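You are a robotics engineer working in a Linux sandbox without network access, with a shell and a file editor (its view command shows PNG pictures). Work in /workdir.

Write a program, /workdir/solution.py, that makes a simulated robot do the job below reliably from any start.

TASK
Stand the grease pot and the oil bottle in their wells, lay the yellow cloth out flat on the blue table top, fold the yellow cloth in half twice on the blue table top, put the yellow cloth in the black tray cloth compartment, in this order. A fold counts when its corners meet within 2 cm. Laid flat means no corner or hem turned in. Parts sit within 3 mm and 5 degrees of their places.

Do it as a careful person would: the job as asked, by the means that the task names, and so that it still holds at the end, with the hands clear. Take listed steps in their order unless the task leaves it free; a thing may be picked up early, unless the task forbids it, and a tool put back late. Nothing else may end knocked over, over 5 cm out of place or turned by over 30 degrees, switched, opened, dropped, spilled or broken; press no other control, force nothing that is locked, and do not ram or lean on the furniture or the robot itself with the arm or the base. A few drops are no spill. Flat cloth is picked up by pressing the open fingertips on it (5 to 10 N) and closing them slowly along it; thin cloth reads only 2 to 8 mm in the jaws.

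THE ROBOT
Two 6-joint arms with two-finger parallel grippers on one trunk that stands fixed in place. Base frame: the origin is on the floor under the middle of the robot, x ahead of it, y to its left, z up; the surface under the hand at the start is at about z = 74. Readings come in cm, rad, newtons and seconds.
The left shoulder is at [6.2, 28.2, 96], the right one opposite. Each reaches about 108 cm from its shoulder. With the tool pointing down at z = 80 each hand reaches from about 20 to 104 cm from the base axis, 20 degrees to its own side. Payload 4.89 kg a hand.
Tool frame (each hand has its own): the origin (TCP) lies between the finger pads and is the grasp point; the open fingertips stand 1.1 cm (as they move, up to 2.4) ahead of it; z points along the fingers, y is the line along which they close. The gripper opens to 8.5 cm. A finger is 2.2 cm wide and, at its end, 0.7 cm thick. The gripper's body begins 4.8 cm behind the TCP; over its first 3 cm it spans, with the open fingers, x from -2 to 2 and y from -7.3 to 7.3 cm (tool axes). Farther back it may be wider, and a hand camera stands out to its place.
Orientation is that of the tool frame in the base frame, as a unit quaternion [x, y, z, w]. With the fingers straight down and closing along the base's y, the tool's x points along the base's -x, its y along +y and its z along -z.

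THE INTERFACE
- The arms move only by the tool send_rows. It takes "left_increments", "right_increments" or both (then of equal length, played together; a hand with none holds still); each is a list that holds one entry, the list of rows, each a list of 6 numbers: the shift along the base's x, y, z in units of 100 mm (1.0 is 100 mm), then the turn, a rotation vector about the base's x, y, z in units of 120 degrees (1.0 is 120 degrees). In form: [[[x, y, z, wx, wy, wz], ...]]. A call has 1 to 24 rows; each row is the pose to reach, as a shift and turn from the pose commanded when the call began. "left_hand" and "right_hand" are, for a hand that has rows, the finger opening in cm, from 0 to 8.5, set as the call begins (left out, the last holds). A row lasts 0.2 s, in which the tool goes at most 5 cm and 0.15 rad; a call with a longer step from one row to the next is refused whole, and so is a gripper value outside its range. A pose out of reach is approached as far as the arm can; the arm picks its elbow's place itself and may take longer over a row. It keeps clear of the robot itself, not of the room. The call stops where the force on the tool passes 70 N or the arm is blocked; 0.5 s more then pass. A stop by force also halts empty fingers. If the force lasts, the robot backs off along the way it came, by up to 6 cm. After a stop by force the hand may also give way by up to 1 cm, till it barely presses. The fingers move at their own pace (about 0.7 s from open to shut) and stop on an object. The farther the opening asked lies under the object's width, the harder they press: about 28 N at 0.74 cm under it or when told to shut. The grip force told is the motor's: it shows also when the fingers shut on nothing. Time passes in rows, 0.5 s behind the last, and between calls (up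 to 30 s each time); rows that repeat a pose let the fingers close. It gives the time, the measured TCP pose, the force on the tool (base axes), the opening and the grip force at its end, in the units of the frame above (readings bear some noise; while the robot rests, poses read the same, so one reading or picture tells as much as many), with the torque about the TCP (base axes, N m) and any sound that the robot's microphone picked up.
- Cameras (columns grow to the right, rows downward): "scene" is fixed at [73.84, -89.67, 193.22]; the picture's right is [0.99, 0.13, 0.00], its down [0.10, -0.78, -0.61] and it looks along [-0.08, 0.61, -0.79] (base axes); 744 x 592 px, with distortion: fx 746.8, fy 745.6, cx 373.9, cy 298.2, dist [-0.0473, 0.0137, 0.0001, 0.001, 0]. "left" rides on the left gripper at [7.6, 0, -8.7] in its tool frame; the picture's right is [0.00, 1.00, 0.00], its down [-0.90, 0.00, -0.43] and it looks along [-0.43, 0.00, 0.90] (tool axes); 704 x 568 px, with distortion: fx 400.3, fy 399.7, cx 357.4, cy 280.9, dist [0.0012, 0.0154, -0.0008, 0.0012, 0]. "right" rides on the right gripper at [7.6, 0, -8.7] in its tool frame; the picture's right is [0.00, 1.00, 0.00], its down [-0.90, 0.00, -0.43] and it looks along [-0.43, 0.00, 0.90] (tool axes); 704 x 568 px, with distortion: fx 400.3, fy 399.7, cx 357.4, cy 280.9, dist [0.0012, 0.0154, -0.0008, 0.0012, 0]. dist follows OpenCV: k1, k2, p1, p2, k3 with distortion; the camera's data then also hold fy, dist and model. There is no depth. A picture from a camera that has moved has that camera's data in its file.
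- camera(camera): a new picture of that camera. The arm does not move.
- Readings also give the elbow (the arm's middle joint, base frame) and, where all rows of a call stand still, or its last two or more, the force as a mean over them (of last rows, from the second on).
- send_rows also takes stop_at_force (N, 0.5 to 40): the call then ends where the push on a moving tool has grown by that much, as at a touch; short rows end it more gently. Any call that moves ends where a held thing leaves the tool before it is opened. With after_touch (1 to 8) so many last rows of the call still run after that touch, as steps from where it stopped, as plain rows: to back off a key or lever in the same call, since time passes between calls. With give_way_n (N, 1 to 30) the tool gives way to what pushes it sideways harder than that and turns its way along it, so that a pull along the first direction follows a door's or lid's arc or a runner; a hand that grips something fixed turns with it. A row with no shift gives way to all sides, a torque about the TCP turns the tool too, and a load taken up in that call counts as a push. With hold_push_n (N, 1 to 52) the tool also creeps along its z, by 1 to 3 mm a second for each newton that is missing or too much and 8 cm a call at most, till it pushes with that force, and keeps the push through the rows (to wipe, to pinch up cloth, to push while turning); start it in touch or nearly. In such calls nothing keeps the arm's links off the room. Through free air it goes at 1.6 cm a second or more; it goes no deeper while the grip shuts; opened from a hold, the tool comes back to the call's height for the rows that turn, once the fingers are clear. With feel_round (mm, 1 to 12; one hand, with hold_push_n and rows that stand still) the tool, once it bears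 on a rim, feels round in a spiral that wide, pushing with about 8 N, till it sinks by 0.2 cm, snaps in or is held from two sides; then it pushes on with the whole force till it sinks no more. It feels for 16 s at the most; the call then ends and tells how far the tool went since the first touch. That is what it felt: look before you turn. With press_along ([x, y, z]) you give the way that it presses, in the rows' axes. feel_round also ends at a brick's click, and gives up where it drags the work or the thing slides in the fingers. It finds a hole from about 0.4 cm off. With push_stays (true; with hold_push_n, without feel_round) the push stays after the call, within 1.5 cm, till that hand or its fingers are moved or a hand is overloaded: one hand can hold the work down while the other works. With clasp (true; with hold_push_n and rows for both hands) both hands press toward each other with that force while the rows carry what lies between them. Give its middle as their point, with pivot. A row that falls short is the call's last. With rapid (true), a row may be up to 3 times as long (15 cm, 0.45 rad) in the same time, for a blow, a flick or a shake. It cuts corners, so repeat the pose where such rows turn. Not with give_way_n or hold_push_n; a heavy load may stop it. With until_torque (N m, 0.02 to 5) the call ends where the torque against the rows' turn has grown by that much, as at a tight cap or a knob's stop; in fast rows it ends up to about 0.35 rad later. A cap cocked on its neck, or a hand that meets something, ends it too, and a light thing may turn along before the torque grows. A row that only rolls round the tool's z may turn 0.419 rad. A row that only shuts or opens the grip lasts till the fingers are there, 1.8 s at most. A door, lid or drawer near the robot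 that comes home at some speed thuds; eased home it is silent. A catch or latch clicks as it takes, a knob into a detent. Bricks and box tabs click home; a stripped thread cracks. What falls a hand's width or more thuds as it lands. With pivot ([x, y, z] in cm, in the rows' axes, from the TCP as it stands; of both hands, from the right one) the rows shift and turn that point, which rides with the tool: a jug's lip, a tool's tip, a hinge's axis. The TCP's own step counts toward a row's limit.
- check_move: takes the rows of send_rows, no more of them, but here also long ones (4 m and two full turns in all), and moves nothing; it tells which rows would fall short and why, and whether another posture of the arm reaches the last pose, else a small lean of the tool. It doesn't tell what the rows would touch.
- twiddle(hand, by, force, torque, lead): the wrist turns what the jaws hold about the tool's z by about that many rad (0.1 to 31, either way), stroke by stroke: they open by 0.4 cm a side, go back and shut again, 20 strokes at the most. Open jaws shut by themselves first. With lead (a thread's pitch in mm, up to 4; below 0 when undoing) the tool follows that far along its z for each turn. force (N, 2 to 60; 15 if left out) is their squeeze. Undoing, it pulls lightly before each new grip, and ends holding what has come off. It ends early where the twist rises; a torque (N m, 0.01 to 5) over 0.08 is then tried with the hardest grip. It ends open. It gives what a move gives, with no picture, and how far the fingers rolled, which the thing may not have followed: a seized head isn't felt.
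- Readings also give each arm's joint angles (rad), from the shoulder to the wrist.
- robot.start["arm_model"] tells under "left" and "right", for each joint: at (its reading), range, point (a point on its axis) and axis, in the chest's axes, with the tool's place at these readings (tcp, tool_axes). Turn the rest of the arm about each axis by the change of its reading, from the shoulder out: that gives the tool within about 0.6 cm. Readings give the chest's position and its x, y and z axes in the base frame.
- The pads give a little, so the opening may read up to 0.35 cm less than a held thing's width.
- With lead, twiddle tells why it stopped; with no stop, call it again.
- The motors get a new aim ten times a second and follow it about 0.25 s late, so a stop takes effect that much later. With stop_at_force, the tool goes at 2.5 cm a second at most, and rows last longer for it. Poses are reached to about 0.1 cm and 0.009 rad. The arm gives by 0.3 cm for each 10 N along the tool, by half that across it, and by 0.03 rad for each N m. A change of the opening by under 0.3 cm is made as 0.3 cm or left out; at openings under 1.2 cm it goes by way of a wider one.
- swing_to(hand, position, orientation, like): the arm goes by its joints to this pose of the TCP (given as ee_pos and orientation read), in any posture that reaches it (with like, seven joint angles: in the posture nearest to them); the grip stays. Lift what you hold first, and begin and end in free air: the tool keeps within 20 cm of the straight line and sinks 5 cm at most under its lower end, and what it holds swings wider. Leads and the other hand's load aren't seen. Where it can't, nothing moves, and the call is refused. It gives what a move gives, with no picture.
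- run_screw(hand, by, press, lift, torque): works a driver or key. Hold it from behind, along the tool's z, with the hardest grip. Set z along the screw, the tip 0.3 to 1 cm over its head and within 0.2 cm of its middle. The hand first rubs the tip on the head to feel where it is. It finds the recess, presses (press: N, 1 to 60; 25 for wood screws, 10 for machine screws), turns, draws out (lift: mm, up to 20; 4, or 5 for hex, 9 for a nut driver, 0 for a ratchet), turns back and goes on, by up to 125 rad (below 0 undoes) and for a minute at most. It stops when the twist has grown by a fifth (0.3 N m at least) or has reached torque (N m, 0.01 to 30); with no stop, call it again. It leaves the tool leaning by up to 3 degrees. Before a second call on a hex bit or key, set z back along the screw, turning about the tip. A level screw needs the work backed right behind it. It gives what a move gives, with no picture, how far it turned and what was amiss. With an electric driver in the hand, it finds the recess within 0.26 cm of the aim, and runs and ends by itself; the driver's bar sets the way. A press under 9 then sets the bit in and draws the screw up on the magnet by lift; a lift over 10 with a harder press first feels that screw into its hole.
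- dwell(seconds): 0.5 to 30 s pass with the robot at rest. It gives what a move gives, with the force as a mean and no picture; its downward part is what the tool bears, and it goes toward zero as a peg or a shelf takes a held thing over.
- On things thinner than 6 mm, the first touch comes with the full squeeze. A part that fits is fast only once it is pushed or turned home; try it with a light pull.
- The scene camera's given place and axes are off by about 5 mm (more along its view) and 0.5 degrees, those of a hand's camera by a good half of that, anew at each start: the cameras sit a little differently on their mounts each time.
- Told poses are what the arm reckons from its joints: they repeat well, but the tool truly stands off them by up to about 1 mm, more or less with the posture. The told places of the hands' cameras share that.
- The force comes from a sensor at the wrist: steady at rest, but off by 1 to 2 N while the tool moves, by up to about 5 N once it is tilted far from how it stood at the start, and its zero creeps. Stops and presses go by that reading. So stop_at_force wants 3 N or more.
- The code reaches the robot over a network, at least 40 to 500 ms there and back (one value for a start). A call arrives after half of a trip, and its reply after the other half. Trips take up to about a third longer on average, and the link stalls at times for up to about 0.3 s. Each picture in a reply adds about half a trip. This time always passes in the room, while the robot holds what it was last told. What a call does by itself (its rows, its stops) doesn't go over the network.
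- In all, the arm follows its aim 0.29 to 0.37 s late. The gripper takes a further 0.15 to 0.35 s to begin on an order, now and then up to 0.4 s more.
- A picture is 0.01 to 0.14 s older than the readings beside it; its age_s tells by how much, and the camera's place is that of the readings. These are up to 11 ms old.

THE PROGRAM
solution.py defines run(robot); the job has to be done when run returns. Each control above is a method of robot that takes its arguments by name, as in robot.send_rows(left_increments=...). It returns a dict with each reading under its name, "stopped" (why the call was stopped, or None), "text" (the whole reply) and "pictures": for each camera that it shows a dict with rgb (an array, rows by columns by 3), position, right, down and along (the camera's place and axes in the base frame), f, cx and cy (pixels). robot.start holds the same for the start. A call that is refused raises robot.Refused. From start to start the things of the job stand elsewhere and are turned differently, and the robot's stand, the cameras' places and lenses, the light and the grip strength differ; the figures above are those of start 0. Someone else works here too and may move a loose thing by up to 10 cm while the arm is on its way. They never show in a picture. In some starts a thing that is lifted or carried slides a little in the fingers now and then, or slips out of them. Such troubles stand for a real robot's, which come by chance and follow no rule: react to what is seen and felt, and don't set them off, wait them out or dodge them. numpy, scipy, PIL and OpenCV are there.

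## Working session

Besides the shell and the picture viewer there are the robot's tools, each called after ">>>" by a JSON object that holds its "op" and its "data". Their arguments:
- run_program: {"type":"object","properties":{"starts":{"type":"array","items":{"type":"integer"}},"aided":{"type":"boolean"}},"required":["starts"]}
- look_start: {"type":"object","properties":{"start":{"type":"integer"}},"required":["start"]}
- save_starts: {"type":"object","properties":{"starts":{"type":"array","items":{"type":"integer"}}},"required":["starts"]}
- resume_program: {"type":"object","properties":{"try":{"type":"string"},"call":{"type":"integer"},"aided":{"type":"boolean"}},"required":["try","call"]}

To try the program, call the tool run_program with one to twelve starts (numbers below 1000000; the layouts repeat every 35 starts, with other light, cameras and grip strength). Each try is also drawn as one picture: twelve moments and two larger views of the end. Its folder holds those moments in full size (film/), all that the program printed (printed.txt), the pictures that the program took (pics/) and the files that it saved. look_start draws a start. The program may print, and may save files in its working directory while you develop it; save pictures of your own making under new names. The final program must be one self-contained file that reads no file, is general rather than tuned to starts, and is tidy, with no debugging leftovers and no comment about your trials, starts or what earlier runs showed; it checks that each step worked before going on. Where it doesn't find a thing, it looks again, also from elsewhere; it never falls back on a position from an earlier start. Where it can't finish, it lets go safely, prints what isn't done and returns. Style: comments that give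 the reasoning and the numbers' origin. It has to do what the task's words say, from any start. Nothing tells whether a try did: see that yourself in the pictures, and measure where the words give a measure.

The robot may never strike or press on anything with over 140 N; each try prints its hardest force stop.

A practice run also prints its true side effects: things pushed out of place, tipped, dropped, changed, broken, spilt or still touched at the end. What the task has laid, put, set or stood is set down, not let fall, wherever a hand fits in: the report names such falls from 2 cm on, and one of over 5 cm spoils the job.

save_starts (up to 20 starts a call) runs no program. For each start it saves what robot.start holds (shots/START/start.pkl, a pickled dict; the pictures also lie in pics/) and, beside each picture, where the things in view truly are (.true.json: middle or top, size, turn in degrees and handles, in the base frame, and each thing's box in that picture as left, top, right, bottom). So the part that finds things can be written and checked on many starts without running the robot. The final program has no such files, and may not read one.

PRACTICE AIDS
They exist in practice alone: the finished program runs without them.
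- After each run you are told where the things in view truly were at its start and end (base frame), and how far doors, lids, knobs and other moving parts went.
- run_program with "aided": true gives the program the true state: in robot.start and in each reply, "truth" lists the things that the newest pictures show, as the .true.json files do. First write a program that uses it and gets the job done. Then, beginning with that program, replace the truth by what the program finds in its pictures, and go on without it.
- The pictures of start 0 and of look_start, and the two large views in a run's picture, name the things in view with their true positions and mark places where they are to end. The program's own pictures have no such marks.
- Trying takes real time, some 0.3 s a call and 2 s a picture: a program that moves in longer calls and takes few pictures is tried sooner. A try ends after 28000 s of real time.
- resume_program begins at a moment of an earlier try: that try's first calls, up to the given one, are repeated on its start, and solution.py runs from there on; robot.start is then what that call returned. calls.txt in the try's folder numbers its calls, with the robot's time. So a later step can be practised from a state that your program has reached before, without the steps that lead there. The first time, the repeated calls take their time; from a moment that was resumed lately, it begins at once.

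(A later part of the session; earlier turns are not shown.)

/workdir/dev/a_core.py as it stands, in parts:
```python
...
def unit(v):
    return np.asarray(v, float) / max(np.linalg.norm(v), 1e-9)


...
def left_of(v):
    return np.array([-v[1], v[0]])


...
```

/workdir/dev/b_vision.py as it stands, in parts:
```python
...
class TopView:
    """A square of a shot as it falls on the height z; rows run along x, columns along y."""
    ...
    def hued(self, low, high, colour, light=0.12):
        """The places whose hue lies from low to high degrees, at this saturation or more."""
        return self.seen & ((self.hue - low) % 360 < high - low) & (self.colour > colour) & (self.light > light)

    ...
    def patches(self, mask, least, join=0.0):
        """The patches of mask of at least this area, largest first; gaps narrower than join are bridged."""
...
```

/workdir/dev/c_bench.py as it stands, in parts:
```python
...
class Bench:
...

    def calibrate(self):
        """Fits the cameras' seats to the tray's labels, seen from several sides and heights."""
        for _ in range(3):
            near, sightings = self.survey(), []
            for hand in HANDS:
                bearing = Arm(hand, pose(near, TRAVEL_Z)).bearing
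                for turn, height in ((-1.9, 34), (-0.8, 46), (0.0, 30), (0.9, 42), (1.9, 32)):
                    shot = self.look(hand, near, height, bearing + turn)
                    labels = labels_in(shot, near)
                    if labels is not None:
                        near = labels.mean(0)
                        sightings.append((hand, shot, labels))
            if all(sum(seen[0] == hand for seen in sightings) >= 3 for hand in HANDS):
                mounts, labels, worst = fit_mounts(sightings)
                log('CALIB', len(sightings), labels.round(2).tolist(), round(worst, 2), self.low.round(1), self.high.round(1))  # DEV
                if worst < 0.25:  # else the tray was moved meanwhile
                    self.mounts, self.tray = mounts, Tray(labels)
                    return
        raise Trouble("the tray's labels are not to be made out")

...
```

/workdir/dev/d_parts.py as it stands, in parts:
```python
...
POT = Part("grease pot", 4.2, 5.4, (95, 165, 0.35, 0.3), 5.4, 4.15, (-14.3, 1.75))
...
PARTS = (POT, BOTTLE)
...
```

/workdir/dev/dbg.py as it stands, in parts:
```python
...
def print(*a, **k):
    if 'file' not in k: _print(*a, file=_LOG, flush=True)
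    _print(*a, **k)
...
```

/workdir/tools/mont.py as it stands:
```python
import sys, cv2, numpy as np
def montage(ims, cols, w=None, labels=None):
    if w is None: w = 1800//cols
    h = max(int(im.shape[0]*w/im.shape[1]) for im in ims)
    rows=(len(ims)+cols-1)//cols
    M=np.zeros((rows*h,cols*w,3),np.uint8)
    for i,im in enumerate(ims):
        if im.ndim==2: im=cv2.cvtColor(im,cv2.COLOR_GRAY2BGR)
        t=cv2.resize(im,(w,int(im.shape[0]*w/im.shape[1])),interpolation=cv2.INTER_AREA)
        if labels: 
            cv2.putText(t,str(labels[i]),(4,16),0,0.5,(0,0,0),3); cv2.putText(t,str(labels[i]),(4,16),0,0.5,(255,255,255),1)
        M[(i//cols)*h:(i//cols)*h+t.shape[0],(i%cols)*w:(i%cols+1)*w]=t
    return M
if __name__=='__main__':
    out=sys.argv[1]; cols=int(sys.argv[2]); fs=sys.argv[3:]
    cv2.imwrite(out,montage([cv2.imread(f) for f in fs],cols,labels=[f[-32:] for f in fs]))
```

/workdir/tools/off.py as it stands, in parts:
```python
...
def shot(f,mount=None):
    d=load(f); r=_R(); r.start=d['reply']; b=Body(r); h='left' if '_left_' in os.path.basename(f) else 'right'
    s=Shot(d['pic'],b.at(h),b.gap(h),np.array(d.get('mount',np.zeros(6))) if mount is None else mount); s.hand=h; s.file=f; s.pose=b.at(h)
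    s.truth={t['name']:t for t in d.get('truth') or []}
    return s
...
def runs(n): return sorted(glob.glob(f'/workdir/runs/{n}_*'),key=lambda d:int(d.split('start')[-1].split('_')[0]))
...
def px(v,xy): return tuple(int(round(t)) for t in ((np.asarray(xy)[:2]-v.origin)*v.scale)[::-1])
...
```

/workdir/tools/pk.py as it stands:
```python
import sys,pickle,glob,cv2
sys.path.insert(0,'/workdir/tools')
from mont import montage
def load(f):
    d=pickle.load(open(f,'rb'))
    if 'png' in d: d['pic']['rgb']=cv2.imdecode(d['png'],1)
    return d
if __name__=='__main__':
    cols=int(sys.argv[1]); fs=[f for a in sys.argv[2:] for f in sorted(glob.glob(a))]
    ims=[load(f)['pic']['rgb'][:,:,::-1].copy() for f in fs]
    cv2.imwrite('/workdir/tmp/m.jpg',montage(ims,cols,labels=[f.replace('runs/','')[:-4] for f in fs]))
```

>>> {"op": "run_program", "data": {"starts": [37,39,40,41,42,49,59,60,61,64,66,68], "aided": true}}

```text
start 37: the program ran to its end; ended at 155 s after 85 calls; force stops 0; side effects: none; picture: runs/025_start37/film.png
truly, at the start (base frame, cm): grease pot middle [66.8, 8.3, 76.7], turned 87.0 degrees; oil bottle middle [67.5, 16.1, 78.2], turned 106.0 degrees; yellow cloth middle [50.1, -7.8, 75.9], its own corners [[59.5, -8.3, 74.1], [49.8, -6.9, 74.1], [48.3, 2.7, 75.3], [47.6, -21.0, 74.1]], 27% lying open; blue table top top [54.8, -1.3, 74.0], turned 90.0 degrees; black tray cloth compartment top [42.0, 22.2, 74.4], turned 90.0 degrees; red tape gun middle [40.2, 54.4, 76.9], turned 10.0 degrees; thumb nut middle [64.0, -48.5, 76.3], turned -90.0 degrees; black tray middle [38.8, 22.2, 75.5], turned -90.0 degrees; copper choke middle [56.5, -48.5, 75.8], turned -90.0 degrees; order label middle [59.3, 72.0, 81.5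], turned -90.0 degrees; thumb nut middle [64.0, -54.5, 76.3], turned -90.0 degrees; copper choke middle [49.5, -48.5, 75.8], turned -90.0 degrees; label feeder middle [61.9, 72.0, 77.7], turned -90.0 degrees; motor brush middle [56.5, -54.7, 75.7], turned -90.0 degrees; brush clip middle [49.5, -54.7, 75.5], turned -90.0 degrees
truly, at the end (base frame, cm): grease pot middle [27.6, 23.9, 77.1], turned 92.0 degrees; oil bottle middle [27.6, 18.1, 78.6], turned 102.0 degrees; yellow cloth middle [50.1, -7.8, 75.9], its own corners [[59.5, -8.3, 74.1], [49.8, -6.9, 74.1], [48.3, 2.7, 75.3], [47.6, -21.0, 74.1]], 27% lying open; blue table top top [54.8, -1.3, 74.0], turned 90.0 degrees; black tray cloth compartment top [42.0, 22.1, 74.4], turned 90.0 degrees; red tape gun middle [40.2, 54.4, 76.9], turned 10.0 degrees; copper choke middle [49.5, -48.5, 75.8], turned -90.0 degrees; brush clip middle [49.5, -54.7, 75.5], turned -90.0 degrees; motor bearing middle [49.5, -61.0, 75.3], turned -90.0 degrees; copper choke middle [56.5, -48.5, 75.8], turned -90.0 degrees; motor bearing middle [49.5, -67.0, 75.3], turned -90.0 degrees; motor brush middle [56.5, -54.7, 75.7], turned -90.0 degrees

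start 39: the program ran to its end; ended at 131 s after 76 calls; force stops 0; side effects: none; picture: runs/025_start39/film.png
truly, at the start (base frame, cm): grease pot middle [59.0, 25.7, 76.7], turned -156.0 degrees; oil bottle middle [63.6, 17.4, 78.2], turned -92.0 degrees; yellow cloth middle [51.9, -3.8, 76.0], its own corners [[62.3, -6.4, 74.1], [51.1, -2.3, 74.1], [50.5, 7.0, 78.1], [47.9, -15.6, 74.1]], 25% lying open; blue table top top [54.8, -1.3, 74.0], turned 90.0 degrees; black tray cloth compartment top [42.0, 22.2, 74.4], turned 90.0 degrees; black tray middle [38.8, 22.2, 75.5], turned -90.0 degrees; red tape gun middle [40.2, 54.4, 76.9], turned 10.0 degrees
truly, at the end (base frame, cm): grease pot middle [59.0, 25.7, 76.7], turned -156.0 degrees; oil bottle middle [63.6, 17.4, 78.2], turned -92.0 degrees; yellow cloth middle [51.9, -3.8, 76.0], its own corners [[62.3, -6.4, 74.1], [51.1, -2.3, 74.1], [50.5, 7.0, 78.1], [47.9, -15.6, 74.1]], 25% lying open; blue table top top [54.8, -1.3, 74.0], turned 90.0 degrees; black tray cloth compartment top [42.0, 22.2, 74.4], turned 90.0 degrees; black tray middle [38.8, 22.2, 75.5], turned -90.0 degrees; red tape gun middle [40.2, 54.4, 76.9], turned 10.0 degrees
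EXC aise Trouble(f"the {part.name} does not go into its well")
<run_path>.Trouble: the grease pot does not go into its well

start 40: the program ran to its end; ended at 100 s after 59 calls; force stops 0; side effects: none; picture: runs/025_start40/film.png
truly, at the start (base frame, cm): grease pot middle [95.0, 15.4, 76.7], turned 84.0 degrees; oil bottle middle [85.5, 17.2, 78.2], turned 25.0 degrees; yellow cloth middle [66.2, -10.6, 76.1], its own corners [[75.9, -11.7, 74.6], [66.2, -9.1, 74.1], [66.3, -3.9, 75.5], [64.5, -23.3, 74.1]], 26% lying open; blue table top top [74.8, -11.3, 74.0], turned 90.0 degrees; black tray cloth compartment top [62.0, 12.2, 74.4], turned 90.0 degrees; black tray middle [58.8, 12.2, 75.5], turned -90.0 degrees; red tape gun middle [60.2, 44.4, 76.9], turned 10.0 degrees; copper choke middle [69.5, -58.5, 75.8], turned -90.0 degrees; copper choke middle [76.5, -58.5, 75.8], turned -90.0 degrees; thumb nut middle [84.0, -58.5, 76.3], turned -90.0 degrees; brush clip middle [69.5, -64.7, 75.5], turned -90.0 degrees; motor brush middle [76.5, -64.7, 75.7], turned -90.0 degrees
truly, at the end (base frame, cm): grease pot middle [95.0, 15.4, 76.7], turned 84.0 degrees; oil bottle middle [85.5, 17.2, 78.2], turned 25.0 degrees; yellow cloth middle [66.2, -10.6, 76.1], its own corners [[75.9, -11.7, 74.6], [66.2, -9.1, 74.1], [66.3, -3.9, 75.5], [64.5, -23.3, 74.1]], 26% lying open; black tray middle [58.8, 12.2, 75.5], turned -90.0 degrees
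truly, parts that move: brown carton right bottom flap turns from 90 (shut) to 0 (open) degrees: -0 at the start, -0 to -0 on the way, -0 at the end; brown carton back bottom flap turns from 90 (shut) to 0 (open) degrees: 0 at the start, 0 to 0 on the way, 0 at the end
EXC aise Trouble(f"the {part.name} does not go into its well")
<run_path>.Trouble: the grease pot does not go into its well

start 41: the program ran to its end; ended at 110 s after 60 calls; force stops 0; side effects: none; picture: runs/025_start41/film.png
truly, at the start (base frame, cm): grease pot middle [68.5, 34.6, 76.7], turned -163.0 degrees; oil bottle middle [62.9, 15.2, 78.2], turned -131.0 degrees; yellow cloth middle [54.5, -0.6, 76.3], its own corners [[62.7, -4.2, 74.4], [55.3, 0.9, 74.1], [57.4, 8.7, 75.5], [47.2, -11.5, 74.1]], 24% lying open; blue table top top [59.8, 3.7, 74.0], turned 90.0 degrees; black tray cloth compartment top [47.0, 27.2, 74.4], turned 90.0 degrees; black tray middle [43.8, 27.2, 75.5], turned -90.0 degrees; red tape gun middle [45.2, 59.4, 76.9], turned 10.0 degrees
truly, at the end (base frame, cm): grease pot middle [68.5, 34.6, 76.7], turned -163.0 degrees; yellow cloth middle [54.5, -0.6, 76.3], its own corners [[62.7, -4.2, 74.4], [55.3, 0.9, 74.1], [57.4, 8.7, 75.5], [47.2, -11.5, 74.1]], 24% lying open; black tray cloth compartment top [47.0, 27.2, 74.4], turned 90.0 degrees; red tape gun middle [45.2, 59.4, 76.9], turned 10.0 degrees; order label middle [64.3, 77.0, 81.5], turned -90.0 degrees; black tray middle [43.8, 27.2, 75.5], turned -90.0 degrees; label feeder middle [66.9, 77.0, 77.7], turned -90.0 degrees; brown carton right top flap middle [50.3, 80.0, 74.5], turned to -0.0 degrees (shut 90.0, open 0.0); brush clip middle [54.5, -49.7,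 75.5], turned -90.0 degrees; motor bearing middle [54.5, -56.0, 75.3], turned -90.0 degrees; copper choke middle [54.5, -43.5, 75.8], turned -90.0 degrees; motor bearing middle [54.5, -62.0, 75.3], turned -90.0 degrees
truly, parts that move: brown carton right top flap turns from 90 (shut) to 0 (open) degrees: -0 at the start, -0 to -0 on the way, -0 at the end
EXC aise Trouble(f"the {part.name} does not go into its well")
<run_path>.Trouble: the grease pot does not go into its well

start 42: the program ran to its end; ended at 196 s after 118 calls; force stops 0; side effects: none; picture: runs/025_start42/film.png
truly, at the start (base frame, cm): grease pot middle [89.0, 2.1, 76.7], turned 73.0 degrees; oil bottle middle [99.8, 23.8, 78.2], turned 102.0 degrees; yellow cloth middle [76.1, -11.9, 76.3], its own corners [[83.4, -16.6, 74.7], [75.8, -11.0, 74.1], [79.2, -4.3, 76.3], [69.4, -22.9, 74.1]], 25% lying open; blue table top top [79.8, -6.3, 74.0], turned 90.0 degrees; black tray cloth compartment top [67.0, 17.2, 74.4], turned 90.0 degrees; black tray middle [63.8, 17.2, 75.5], turned -90.0 degrees; red tape gun middle [65.2, 49.4, 76.9], turned 10.0 degrees
truly, at the end (base frame, cm): grease pot middle [52.5, 19.1, 77.1], turned 59.0 degrees; oil bottle middle [52.5, 13.3, 78.6], turned 59.0 degrees; yellow cloth middle [76.1, -11.9, 76.3], its own corners [[83.4, -16.6, 74.7], [75.8, -11.0, 74.1], [79.2, -4.3, 76.3], [69.4, -22.9, 74.1]], 25% lying open; black tray cloth compartment top [66.8, 17.2, 74.4], turned 90.0 degrees

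start 49: the program ran to its end; ended at 172 s after 101 calls; force stops 0; side effects: none; picture: runs/025_start49/film.png
truly, at the start (base frame, cm): grease pot middle [80.1, 18.6, 76.7], turned 123.0 degrees; oil bottle middle [63.6, 15.4, 78.2], turned -135.0 degrees; yellow cloth middle [49.6, -3.3, 76.2], its own corners [[58.5, -7.2, 74.5], [49.3, -2.1, 74.1], [52.1, 3.8, 75.5], [47.3, -14.9, 74.1]], 25% lying open; blue table top top [59.8, -6.3, 74.0], turned 90.0 degrees; black tray cloth compartment top [47.0, 17.2, 74.4], turned 90.0 degrees; red tape gun middle [45.2, 49.4, 76.9], turned 10.0 degrees; label feeder middle [66.9, 67.0, 77.7], turned -90.0 degrees; black tray middle [43.8, 17.2, 75.5], turned -90.0 degrees; brown carton right top flap middle [50.3, 70.0, 74.5], turned to -0.0 degrees (shut 90.0, open 0.0); copper choke middle [54.5, -53.5, 75.8], turned -90.0 degrees
truly, at the end (base frame, cm): grease pot middle [32.8, 19.0, 77.1], turned 147.0 degrees; oil bottle middle [32.7, 13.2, 78.6], turned 177.0 degrees; yellow cloth middle [49.6, -3.3, 76.2], its own corners [[58.5, -7.2, 74.5], [49.3, -2.1, 74.1], [52.1, 3.8, 75.5], [47.3, -14.9, 74.1]], 25% lying open; blue table top top [59.8, -6.3, 74.0], turned 90.0 degrees; black tray cloth compartment top [47.1, 17.2, 74.4], turned 90.0 degrees; red tape gun middle [45.2, 49.4, 76.9], turned 10.0 degrees; copper choke middle [54.5, -53.5, 75.8], turned -90.0 degrees; brown carton right bottom flap middle [33.3, 70.0, 74.5], turned to -0.0 degrees (shut 90.0, open 0.0); brush clip middle [54.5, -59.7, 75.5], turned -90.0 degrees; brown carton right wall middle [41.8, 70.0, 74.5], turned to 2.0 degrees (shut 90.0, open 0.0); brown carton back bottom flap middle [32.9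, 73.0, 75.1], turned to 0.0 degrees (shut 90.0, open 0.0)
truly, parts that move: brown carton right top flap turns from 90 (shut) to 0 (open) degrees: -0 at the start, -0 to -0 on the way, -0 at the end; brown carton right bottom flap turns from 90 (shut) to 0 (open) degrees: -0 at the start, -0 to -0 on the way, -0 at the end; brown carton right wall turns from 90 (shut) to 0 (open) degrees: 2 at the start, 2 to 2 on the way, 2 at the end; brown carton back bottom flap turns from 90 (shut) to 0 (open) degrees: 0 at the start, 0 to 0 on the way, 0 at the end

start 59: the program ran to its end; ended at 132 s after 59 calls; force stops 0; side effects: none; picture: runs/025_start59/film.png
truly, at the start (base frame, cm): grease pot middle [84.0, 0.8, 76.7], turned -2.0 degrees; oil bottle middle [82.9, -14.8, 78.2], turned 90.0 degrees; yellow cloth middle [63.5, -35.8, 76.2], its own corners [[70.8, -41.0, 74.3], [63.4, -35.2, 74.1], [66.4, -31.0, 76.7], [58.2, -46.9, 74.1]], 25% lying open; blue table top top [74.8, -31.3, 74.0], turned 90.0 degrees; black tray cloth compartment top [62.1, -7.8, 74.4], turned 90.0 degrees; black tray middle [58.8, -7.8, 75.5], turned -90.0 degrees; red tape gun middle [60.2, 24.4, 76.9], turned 10.0 degrees
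truly, at the end (base frame, cm): grease pot middle [84.0, 0.8, 76.7], turned -2.0 degrees; oil bottle middle [82.9, -14.8, 78.2], turned 90.0 degrees; yellow cloth middle [63.5, -35.8, 76.2], its own corners [[70.8, -41.0, 74.3], [63.4, -35.2, 74.1], [66.4, -31.0, 76.7], [58.2, -46.9, 74.1]], 25% lying open; blue table top top [74.8, -31.3, 74.0], turned 90.0 degrees; black tray cloth compartment top [62.1, -7.8, 74.4], turned 90.0 degrees; black tray middle [58.8, -7.8, 75.5], turned -90.0 degrees; red tape gun middle [60.2, 24.4, 76.9], turned 10.0 degrees
truly, parts that move: brown carton back bottom flap turns from 90 (shut) to 0 (open) degrees: 0 at the start, 0 to 0 on the way, 0 at the end; brown carton right bottom flap turns from 90 (shut) to 0 (open) degrees: -0 at the start, -0 to -0 on the way, -0 at the end; brown carton front bottom flap turns from 90 (shut) to 0 (open) degrees: 0 at the start, 0 to 0 on the way, 0 at the end; brown carton left bottom flap turns from 90 (shut) to 0 (open) degrees: 0 at the start, 0 to 0 on the way, 0 at the end
EXC aise Trouble(f"the {part.name} does not go into its well")
<run_path>.Trouble: the grease pot does not go into its well

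start 60: the program ran to its end; ended at 104 s after 67 calls; force stops 0; side effects: none; picture: runs/025_start60/film.png
truly, at the start (base frame, cm): grease pot middle [70.3, -22.7, 76.7], turned -179.0 degrees; oil bottle middle [68.0, 1.1, 78.2], turned -7.0 degrees; yellow cloth middle [45.7, -32.2, 76.1], its own corners [[56.3, -33.5, 74.1], [44.7, -30.7, 74.1], [42.1, -21.6, 74.9], [45.5, -44.5, 74.1]], 26% lying open; blue table top top [54.8, -31.3, 74.0], turned 90.0 degrees; black tray cloth compartment top [42.1, -7.8, 74.4], turned 90.0 degrees; black tray middle [38.8, -7.8, 75.5], turned -90.0 degrees; red tape gun middle [40.2, 24.4, 76.9], turned 10.0 degrees; copper choke middle [49.5, -78.5, 75.8], turned -90.0 degrees
truly, at the end (base frame, cm): grease pot middle [64.5, -28.2, 76.7], turned -172.0 degrees; oil bottle middle [68.0, 1.1, 78.2], turned -7.0 degrees; yellow cloth middle [45.7, -32.2, 76.1], its own corners [[56.3, -33.5, 74.1], [44.7, -30.7, 74.1], [42.1, -21.6, 74.9], [45.5, -44.5, 74.1]], 26% lying open; blue table top top [54.8, -31.3, 74.0], turned 90.0 degrees; black tray cloth compartment top [42.1, -7.8, 74.4], turned 90.0 degrees; brown carton back wall middle [36.8, 48.0, 75.1], turned to 178.0 degrees (shut 90.0, open 0.0); brown carton back bottom flap middle [27.9, 48.0, 75.1], turned to 0.0 degrees (shut 90.0, open 0.0); brown carton right wall middle [36.8, 45.0, 74.5], turned to 2.0 degrees (shut 90.0, open 0.0); brown carton back top flap middle [45.7, 48.0, 75.1], turned to 0.0 degrees (shut 90.0, open 0.0); brown carton right bottom flap middle [28.3, 45.0, 74.5], turned to -0.0 degrees (shut 90.0, open 0.0); black tray middle [38.8, -7.8, 75.5], turned -90.0 degrees; order label middle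 [59.3, 42.0, 81.5], turned -90.0 degrees; brown carton left wall middle [36.8, 67.0, 74.8], turned to 2.0 degrees (shut 90.0, open 0.0); brown carton left bottom flap middle [28.3, 67.0, 74.8], turned to 0.0 degrees (shut 90.0, open 0.0); brown carton left top flap middle [45.3, 67.0, 74.8], turned to 0.0 degrees (shut 90.0, open 0.0); thumb nut middle [64.0, -78.5, 76.3], turned -90.0 degrees
truly, parts that move: brown carton back wall turns from 90 (shut) to 0 (open) degrees: 178 at the start, 178 to 178 on the way, 178 at the end; brown carton back bottom flap turns from 90 (shut) to 0 (open) degrees: 0 at the start, 0 to 0 on the way, 0 at the end; brown carton right wall turns from 90 (shut) to 0 (open) degrees: 2 at the start, 2 to 2 on the way, 2 at the end; brown carton back top flap turns from 90 (shut) to 0 (open) degrees: 0 at the start, 0 to 0 on the way, 0 at the end; brown carton right bottom flap turns from 90 (shut) to 0 (open) degrees: -0 at the start, -0 to -0 on the way, -0 at the end; brown carton left wall turns from 90 (shut) to 0 (open) degrees: 2 at the start, 2 to 2 on the way, 2 at the end; brown carton left bottom flap turns from 90 (shut) to 0 (open) degrees: 0 at the start, 0 to 0 on the way, 0 at the end; brown carton left top flap turns from 90 (shut) to 0 (open) degrees: 0 at the start, 0 to 0 on the way, 0 at the end
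EXC aise Trouble(f"the {part.name} does not go into its well")
<run_path>.Trouble: the grease pot does not go into its well

start 61: the program ran to its end; ended at 142 s after 77 calls; force stops 0; side effects: none; picture: runs/025_start61/film.png
truly, at the start (base frame, cm): grease pot middle [64.0, -3.4, 76.7], turned -90.0 degrees; oil bottle middle [57.1, 3.0, 78.2], turned 105.0 degrees; yellow cloth middle [50.4, -14.0, 76.1], its own corners [[57.2, -21.6, 74.2], [51.0, -12.6, 74.1], [54.8, -3.5, 74.6], [39.9, -22.7, 74.2]], 27% lying open; blue table top top [54.8, -11.3, 74.0], turned 90.0 degrees; black tray cloth compartment top [42.0, 12.2, 74.4], turned 90.0 degrees; thumb nut middle [64.0, -58.5, 76.3], turned -90.0 degrees; copper choke middle [56.5, -58.5, 75.8], turned -90.0 degrees; copper choke middle [49.5, -58.5, 75.8], turned -90.0 degrees; thumb nut middle [64.0, -64.5, 76.3], turned -90.0 degrees; motor brush middle [56.5, -64.7, 75.7], turned -90.0 degrees; brush clip middle [49.5, -64.7, 75.5], turned -90.0 degrees; black tray middle [38.8, 12.2, 75.5], turned -90.0 degrees
truly, at the end (base frame, cm): grease pot middle [27.7, 14.0, 77.1], turned -86.0 degrees; oil bottle middle [27.6, 8.3, 78.6], turned -165.0 degrees; yellow cloth middle [50.4, -14.0, 76.1], its own corners [[57.2, -21.6, 74.2], [51.0, -12.6, 74.1], [54.8, -3.5, 74.6], [39.9, -22.7, 74.2]], 27% lying open; blue table top top [54.8, -11.3, 74.0], turned 90.0 degrees; black tray cloth compartment top [42.0, 12.2, 74.4], turned 90.0 degrees; red tape gun middle [40.2, 44.4, 76.9], turned 10.0 degrees; copper choke middle [49.5, -58.5, 75.8], turned -90.0 degrees; brown carton right wall middle [36.8, 65.0, 74.5], turned to 2.0 degrees (shut 90.0, open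 0.0); order label middle [59.3, 62.0, 81.5], turned -90.0 degrees; brown carton back wall middle [36.8, 68.0, 75.1], turned to 178.0 degrees (shut 90.0, open 0.0); brown carton right bottom flap middle [28.3, 65.0, 74.5], turned to -0.0 degrees (shut 90.0, open 0.0); brown carton back bottom flap middle [27.9, 68.0, 75.1], turned to 0.0 degrees (shut 90.0, open 0.0); brush clip middle [49.5, -64.7, 75.5], turned -90.0 degrees; brown carton back top flap middle [45.7, 68.0, 75.1], turned to 0.0 degrees (shut 90.0, open 0.0); copper choke middle [56.5, -58.5, 75.8], turned -90.0 degrees
truly, parts that move: brown carton right wall turns from 90 (shut) to 0 (open) degrees: 2 at the start, 2 to 2 on the way, 2 at the end; brown carton back wall turns from 90 (shut) to 0 (open) degrees: 178 at the start, 178 to 178 on the way, 178 at the end; brown carton right bottom flap turns from 90 (shut) to 0 (open) degrees: -0 at the start, -0 to -0 on the way, -0 at the end; brown carton back bottom flap turns from 90 (shut) to 0 (open) degrees: 0 at the start, 0 to 0 on the way, 0 at the end; brown carton back top flap turns from 90 (shut) to 0 (open) degrees: 0 at the start, 0 to 0 on the way, 0 at the end; brown carton right top flap turns from 90 (shut) to 0 (open) degrees: -0 at the start, -0 to -0 on the way, -0 at the end

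start 64: the program ran to its end; ended at 125 s after 66 calls; force stops 0; side effects: none; picture: runs/025_start64/film.png
truly, at the start (base frame, cm): grease pot middle [62.0, 20.4, 76.7], turned -65.0 degrees; oil bottle middle [58.8, 13.2, 78.2], turned -120.0 degrees; yellow cloth middle [52.6, -1.3, 76.2], its own corners [[60.9, -5.4, 74.8], [52.6, -0.5, 74.1], [53.7, 3.9, 77.4], [47.2, -11.7, 74.1]], 25% lying open; blue table top top [54.8, -1.3, 74.0], turned 90.0 degrees; black tray cloth compartment top [42.0, 22.2, 74.4], turned 90.0 degrees; red tape gun middle [40.2, 54.4, 76.9], turned 10.0 degrees; black tray middle [38.8, 22.2, 75.5], turned -90.0 degrees; thumb nut middle [64.0, -48.5, 76.3], turned -90.0 degrees; copper choke middle [56.5, -48.5, 75.8], turned -90.0 degrees; label feeder middle [61.9, 72.0, 77.7], turned -90.0 degrees
truly, at the end (base frame, cm): grease pot middle [62.0, 20.4, 76.7], turned -65.0 degrees; oil bottle middle [58.8, 13.2, 78.2], turned -120.0 degrees; yellow cloth middle [52.6, -1.3, 76.2], its own corners [[60.9, -5.4, 74.8], [52.6, -0.5, 74.1], [53.7, 3.9, 77.4], [47.2, -11.7, 74.1]], 25% lying open; blue table top top [54.8, -1.3, 74.0], turned 90.0 degrees; black tray cloth compartment top [42.0, 22.2, 74.4], turned 90.0 degrees; black tray middle [38.8, 22.2, 75.5], turned -90.0 degrees; red tape gun middle [40.2, 54.4, 76.9], turned 10.0 degrees
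EXC aise Trouble(f"the {part.name} does not go into its well")
<run_path>.Trouble: the grease pot does not go into its well

start 66: the program ran to its end; ended at 128 s after 75 calls; force stops 0; side effects: none; picture: runs/025_start66/film.png
truly, at the start (base frame, cm): grease pot middle [70.6, 9.4, 76.7], turned -118.0 degrees; oil bottle middle [69.3, 31.9, 78.2], turned -76.0 degrees; yellow cloth middle [47.4, -1.1, 76.3], its own corners [[55.1, -5.9, 74.4], [48.6, 1.3, 74.1], [51.8, 5.8, 74.3], [41.6, -11.6, 74.1]], 24% lying open; blue table top top [59.8, 3.7, 74.0], turned 90.0 degrees; black tray cloth compartment top [47.0, 27.2, 74.4], turned 90.0 degrees; black tray middle [43.8, 27.2, 75.5], turned -90.0 degrees; red tape gun middle [45.2, 59.4, 76.9], turned 10.0 degrees
truly, at the end (base frame, cm): grease pot middle [32.8, 29.0, 77.1], turned -114.0 degrees; oil bottle middle [32.6, 23.2, 78.6], turned -77.0 degrees; yellow cloth middle [47.4, -1.1, 76.3], its own corners [[55.1, -5.9, 74.4], [48.6, 1.3, 74.1], [51.8, 5.8, 74.3], [41.6, -11.6, 74.1]], 24% lying open; blue table top top [59.8, 3.7, 74.0], turned 90.0 degrees; black tray cloth compartment top [47.1, 27.2, 74.4], turned 90.0 degrees; red tape gun middle [45.2, 59.4, 76.9], turned 10.0 degrees; brush clip middle [54.5, -49.7, 75.5], turned -90.0 degrees; motor bearing middle [54.5, -56.0, 75.3], turned -90.0 degrees; copper choke middle [54.5, -43.5, 75.8], turned -90.0 degrees; motor bearing middle [54.5, -62.0, 75.3], turned -90.0 degrees

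start 68: the program ran to its end; ended at 120 s after 59 calls; force stops 0; side effects: none; picture: runs/025_start68/film.png
truly, at the start (base frame, cm): grease pot middle [92.5, 10.7, 76.7], turned -43.0 degrees; oil bottle middle [92.2, 21.5, 78.2], turned 82.0 degrees; yellow cloth middle [67.7, 2.1, 76.1], its own corners [[76.9, 1.8, 74.2], [66.9, 3.4, 74.1], [64.4, 12.5, 74.1], [66.8, -10.4, 74.1]], 26% lying open; blue table top top [79.8, 3.7, 74.0], turned 90.0 degrees; black tray cloth compartment top [67.0, 27.2, 74.4], turned 90.0 degrees; black tray middle [63.8, 27.2, 75.5], turned -90.0 degrees; red tape gun middle [65.2, 59.4, 76.9], turned 10.0 degrees
truly, at the end (base frame, cm): grease pot middle [92.5, 10.7, 76.7], turned -43.0 degrees; yellow cloth middle [67.7, 2.1, 76.1], its own corners [[76.9, 1.8, 74.2], [66.9, 3.4, 74.1], [64.4, 12.5, 74.1], [66.8, -10.4, 74.1]], 26% lying open; blue table top top [79.8, 3.7, 74.0], turned 90.0 degrees; black tray cloth compartment top [67.0, 27.2, 74.4], turned 90.0 degrees; black tray middle [63.8, 27.2, 75.5], turned -90.0 degrees
EXC aise Trouble(f"the {part.name} does not go into its well")
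<run_path>.Trouble: the grease pot does not go into its well
```

```bash
cd /workdir && for d in runs/025_*; do echo "== $d"; grep -E "^(CALIB|PART|LOWER|INWELL|PLAN)" $d/log.txt | awk '!s[$0]++' | head -9 | cut -c1-130; done; python3 tools/pk.py 4 'runs/025_start{39,40,41,59,60,64,68,37}/none' >/dev/null 2>&1; python3 tools/pk.py 4 $(for s in 39 40 41 59 60 64 68 37; do ls runs/025_start$s/p*pick_up*.pkl | sed -n 2p; done)
```

```text
== runs/025_start37
CALIB 10 [[41.95, 22.28], [27.76, 29.8]] 0.13 [ 19.  -38.2] [89.8 35.8]
PLAN grease pot right [-1.5  -1.57 -0.  ] [66.6  8.6]
PART grease pot [66.86  8.21] None [66.8, 8.3, 76.7]
PLAN grease pot right [ 1.5   1.57 -0.  ] [66.7  8.5]
PART grease pot [66.82  8.38] [66.83591037  8.00196166] [66.8, 8.3, 76.7]
LOWER [0. 0.] 1.69
LOWER [0.17 0.  ] 1.67
LOWER [-0.17  0.  ] -0.04
INWELL grease pot [ 0.23 -0.1 ] [27.54 23.86] [27.6, 23.9, 77.1]
== runs/025_start39
CALIB 10 [[41.9, 22.33], [27.7, 29.9]] 0.05 [ 20.2 -38. ] [89.8 35. ]
PLAN grease pot right [-0.6  -1.57 -0.  ] [58.8 25.7]
PLAN grease pot right [-0.6  -1.57 -0.  ] [58.5 25.7]
PLAN grease pot right [-0.6  -1.57 -0.  ] [58.6 25.7]
PLAN grease pot right [-0.6  -1.57 -0.  ] [58.6 25.8]
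== runs/025_start40
CALIB 10 [[62.11, 12.24], [47.68, 19.91]] 0.11 [ 40.  -48.2] [110.   25.5]
PLAN grease pot left [-0.9  -1.57  0.2 ] [95.  15.4]
PLAN grease pot left [-0.9  -1.57  0.2 ] [94.9 15.4]
== runs/025_start41
CALIB 10 [[47.05, 27.11], [32.67, 34.84]] 0.16 [ 24.5 -33.2] [94.8 40. ]
PLAN grease pot left [1.5  1.57 0.3 ] [68.4 34.3]
PLAN grease pot left [1.5  1.57 0.3 ] [68.4 34.4]
== runs/025_start42
CALIB 10 [[66.86, 17.25], [52.66, 24.82]] 0.06 [ 45.2 -43. ] [114.8  30.2]
PLAN grease pot left [ 1.8   1.57 -0.2 ] [88.6  2.2]
PART grease pot [88.91  2.16] [88.94526783  1.94683242] [89.0, 2.1, 76.7]
LOWER [0. 0.] 1.82
LOWER [0.17 0.  ] 1.77
LOWER [-0.17  0.  ] 1.82
LOWER [0.09 0.15] 1.82
LOWER [-0.09 -0.15] 1.87
LOWER [-0.08  0.15] 1.81
== runs/025_start49
CALIB 10 [[47.13, 17.09], [32.71, 24.78]] 0.1 [ 25. -43.] [95.2 30.5]
PLAN grease pot left [ 1.5   1.57 -0.  ] [80.  18.4]
PLAN grease pot left [-1.5  -1.57 -0.  ] [80.1 18.4]
PART grease pot [80.26 18.45] None [85.8, 16.8, 76.7]
PLAN grease pot left [ 1.2   1.57 -0.  ] [85.8 16.6]
PART grease pot [85.79 16.65] [85.74137397 16.66953618] [85.8, 16.8, 76.7]
LOWER [0. 0.] 1.87
LOWER [0.17 0.  ] 2.05
LOWER [-0.17  0.  ] 1.79
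== runs/025_start59
CALIB 10 [[62.06, -7.67], [47.82, -0.12]] 0.14 [ 39.2 -67.8] [109.   6.]
PLAN grease pot left [-1.5  -1.57 -0.  ] [83.8  0.6]
== runs/025_start60
CALIB 10 [[42.01, -7.73], [27.66, -0.12]] 0.12 [ 19.5 -68.2] [89.2  5.8]
PLAN grease pot right [-1.5  -1.57 -0.  ] [ 70.2 -22.6]
PLAN grease pot right [-1.5  -1.57 -0.  ] [ 70.1 -22.6]
PLAN grease pot right [ 1.5   1.57 -0.  ] [ 70.2 -22.6]
PART grease pot [ 70.28 -22.76] None [65.6, -27.2, 76.7]
PLAN grease pot right [-1.5  -1.57 -0.  ] [ 64.3 -28. ]
== runs/025_start61
CALIB 10 [[41.95, 12.18], [27.67, 19.81]] 0.15 [ 19.5 -48.8] [89.8 25. ]
PLAN grease pot right [ 1.5   1.57 -0.  ] [63.7 -3.3]
PART grease pot [63.98 -3.43] [64.01196392 -3.66163157] [64.0, -3.4, 76.7]
LOWER [0. 0.] -0.03
INWELL grease pot [ 0.12 -0.12] [27.71 13.98] [27.7, 13.9, 77.1]
PLAN oil bottle left [-0.    1.57 -0.  ] [56.9  3. ]
PART oil bottle [56.9   2.95] [56.79485492  2.92953504] [57.1, 3.0, 78.2]
LOWER [0. 0.] 1.76
LOWER [0.17 0.  ] 0.01
== runs/025_start64
CALIB 10 [[42.03, 22.27], [27.63, 29.81]] 0.11 [ 19.2 -38. ] [89.8 35.5]
PLAN grease pot right [-1.5  -1.56 -0.  ] [61.8 20.4]
PLAN grease pot right [-1.5  -1.57 -0.  ] [61.9 20.4]
PLAN grease pot right [-1.5  -1.56 -0.  ] [61.9 20.4]
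== runs/025_start66
CALIB 10 [[46.97, 27.18], [32.7, 34.83]] 0.16 [ 24.2 -33.2] [94.2 39.8]
PLAN grease pot right [ 1.5   1.57 -0.  ] [70.3  9.4]
PART grease pot [70.65  9.41] [70.64528929  9.15174275] [70.6, 9.4, 76.7]
LOWER [0. 0.] 0.01
INWELL grease pot [ 0.14 -0.06] [32.76 28.99] [32.8, 29.0, 77.1]
PLAN oil bottle left [1.5  1.57 0.1 ] [69.2 31.8]
PART oil bottle [69.13 31.82] [69.1666183  31.73102213] [69.3, 31.9, 78.2]
LOWER [0. 0.] 0.26
INWELL oil bottle [-0.06  0.03] [32.57 23.14] [32.6, 23.2, 78.6]
== runs/025_start68
CALIB 10 [[67.13, 27.19], [52.68, 34.81]] 0.1 [ 44. -33.] [114.  40.]
PLAN grease pot left [-1.2  -1.57  0.2 ] [92.5 10.7]
```

View /workdir/tmp/m.jpg

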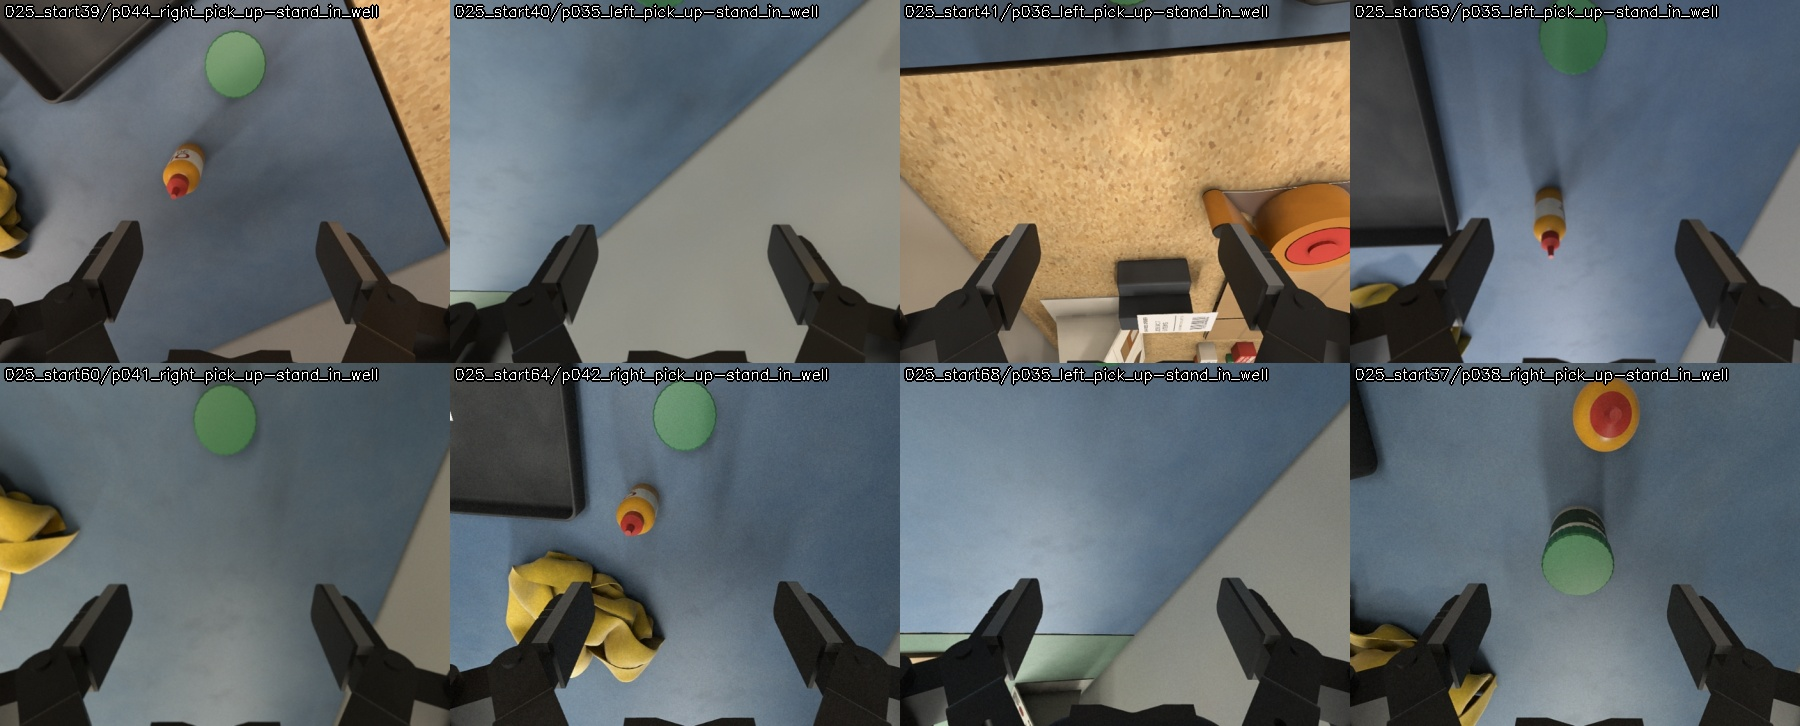

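```bash
cd /workdir && python3 - <<'EOF'
import json,glob
for f in glob.glob('shots/0/pics/*.true.json'):
    d=json.load(open(f)); print(f, list(d.keys()))
    for t in d['things']:
        if any(k in t['name'] for k in ('tray','goal','well','pot','bottle')): print('  ',t)
    break
EOF
cat > /tmp/t3.py <<'EOF'
exec(open('/workdir/tools/off.py').read())
rows={p:[] for p in PARTS}
for d in runs('025'):
    for f in sorted(glob.glob(d+'/p*pkl')):
        if 'calibrate' in f or 'carried' in f: continue
        s=shot(f)
        for p in PARTS:
            if p.name not in s.truth: continue
            c=np.array(s.truth[p.name]['centre']); floor=c[2]-p.height/2
            v=TopView(s,c[:2],10,floor+p.mark_height,25)
            m=v.patches(v.hued(p.mark[0],p.mark[1],0.2 if p is POT else 0.45,0.15 if p is POT else 0.12),0.5*p.mark_width**2)
            if not m or not m[0].whole: continue
            m=m[0]; ray=(c[:2]-s.place[:2])/(s.place[2]-floor-p.mark_height); u=unit(ray); o=m.outline-c[:2]
            k=px(v,c+[0.4,0.1,0]); 
            rows[p].append([np.linalg.norm(ray),(m.middle-c[:2])@u,(o@u).min(),(o@u).max(),np.ptp(o@left_of(u)),((o@left_of(u)).max()+(o@left_of(u)).min())/2,s.place[2]-floor,v.hue[k[1],k[0]],v.colour[k[1],k[0]],v.light[k[1],k[0]]])
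for p in PARTS:
    R=np.array(rows[p]); print(p.name,len(R),'hsv range',R[:,7:].min(0),R[:,7:].max(0))
    for lo,hi in ((0,.15),(.15,.3),(.3,.45),(.45,.6),(.6,.9)):
        k=(R[:,0]>=lo)&(R[:,0]<hi)
        if k.any(): print(lo,k.sum(),'mean',R[k,:7].mean(0),'sd',R[k,1:6].std(0))
EOF
python3 /tmp/t3.py
```

```text
shots/0/pics/000_scene.true.json ['time_s', 'things']
   {'name': 'grease pot', 'centre': [77.4, 27.9, 76.7], 'size': [4.2, 4.2, 5.4], 'yaw': -50.0, 'tilt': 0, 'foot_top_z': [74.0, 79.4], 'box': [447, 193, 467, 222]}
   {'name': 'oil bottle', 'centre': [69.3, 19.3, 78.2], 'size': [3.0, 3.0, 8.4], 'yaw': 151.0, 'tilt': 0, 'foot_top_z': [74.0, 82.4], 'box': [409, 213, 424, 246]}
   {'name': 'black tray cloth compartment', 'top': [52.0, 22.2, 74.4], 'size': [20.6, 21.6], 'yaw': 90.0}
   {'name': 'black tray', 'centre': [48.8, 22.2, 75.5], 'size': [21.5, 29.0, 3.0], 'yaw': -90.0, 'tilt': 0, 'foot_top_z': [74.0, 77.0], 'box': [248, 179, 395, 264]}
grease pot 114 hsv range [110.88   0.25   0.33] [143.44   0.5    0.64]
0 33 mean [ 0.03 -0.02 -2.15  2.1   4.24  0.02 28.31] sd [0.07 0.12 0.08 0.09 0.07]
0.3 28 mean [ 0.37 -0.15 -2.48  2.11  4.27  0.06 38.1 ] sd [0.07 0.18 0.07 0.06 0.09]
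0.45 30 mean [ 0.54 -0.24 -2.57  2.08  4.24 -0.01 47.11] sd [0.1  0.09 0.11 0.09 0.09]
0.6 23 mean [ 0.67 -0.24 -2.65  2.15  4.32  0.02 49.1 ] sd [0.13 0.14 0.16 0.11 0.11]
oil bottle 105 hsv range [2.04 0.64 0.41] [8.42 0.82 0.83]
0 6 mean [ 0.03 -0.05 -0.79  0.69  1.49 -0.02 23.24] sd [0.1  0.1  0.1  0.04 0.1 ]
0.15 1 mean [ 0.27 -0.08 -0.86  0.69  1.43  0.03 23.32] sd [0. 0. 0. 0. 0.]
0.3 40 mean [ 0.38 -0.02 -0.83  0.78  1.34 -0.01 46.26] sd [0.09 0.1  0.11 0.08 0.09]
0.45 30 mean [ 0.53 -0.   -0.93  0.94  1.5   0.03 40.66] sd [0.14 0.19 0.11 0.05 0.08]
0.6 21 mean [ 0.71 -0.1  -1.11  1.01  1.61  0.05 49.29] sd [0.16 0.2  0.13 0.05 0.11]
```

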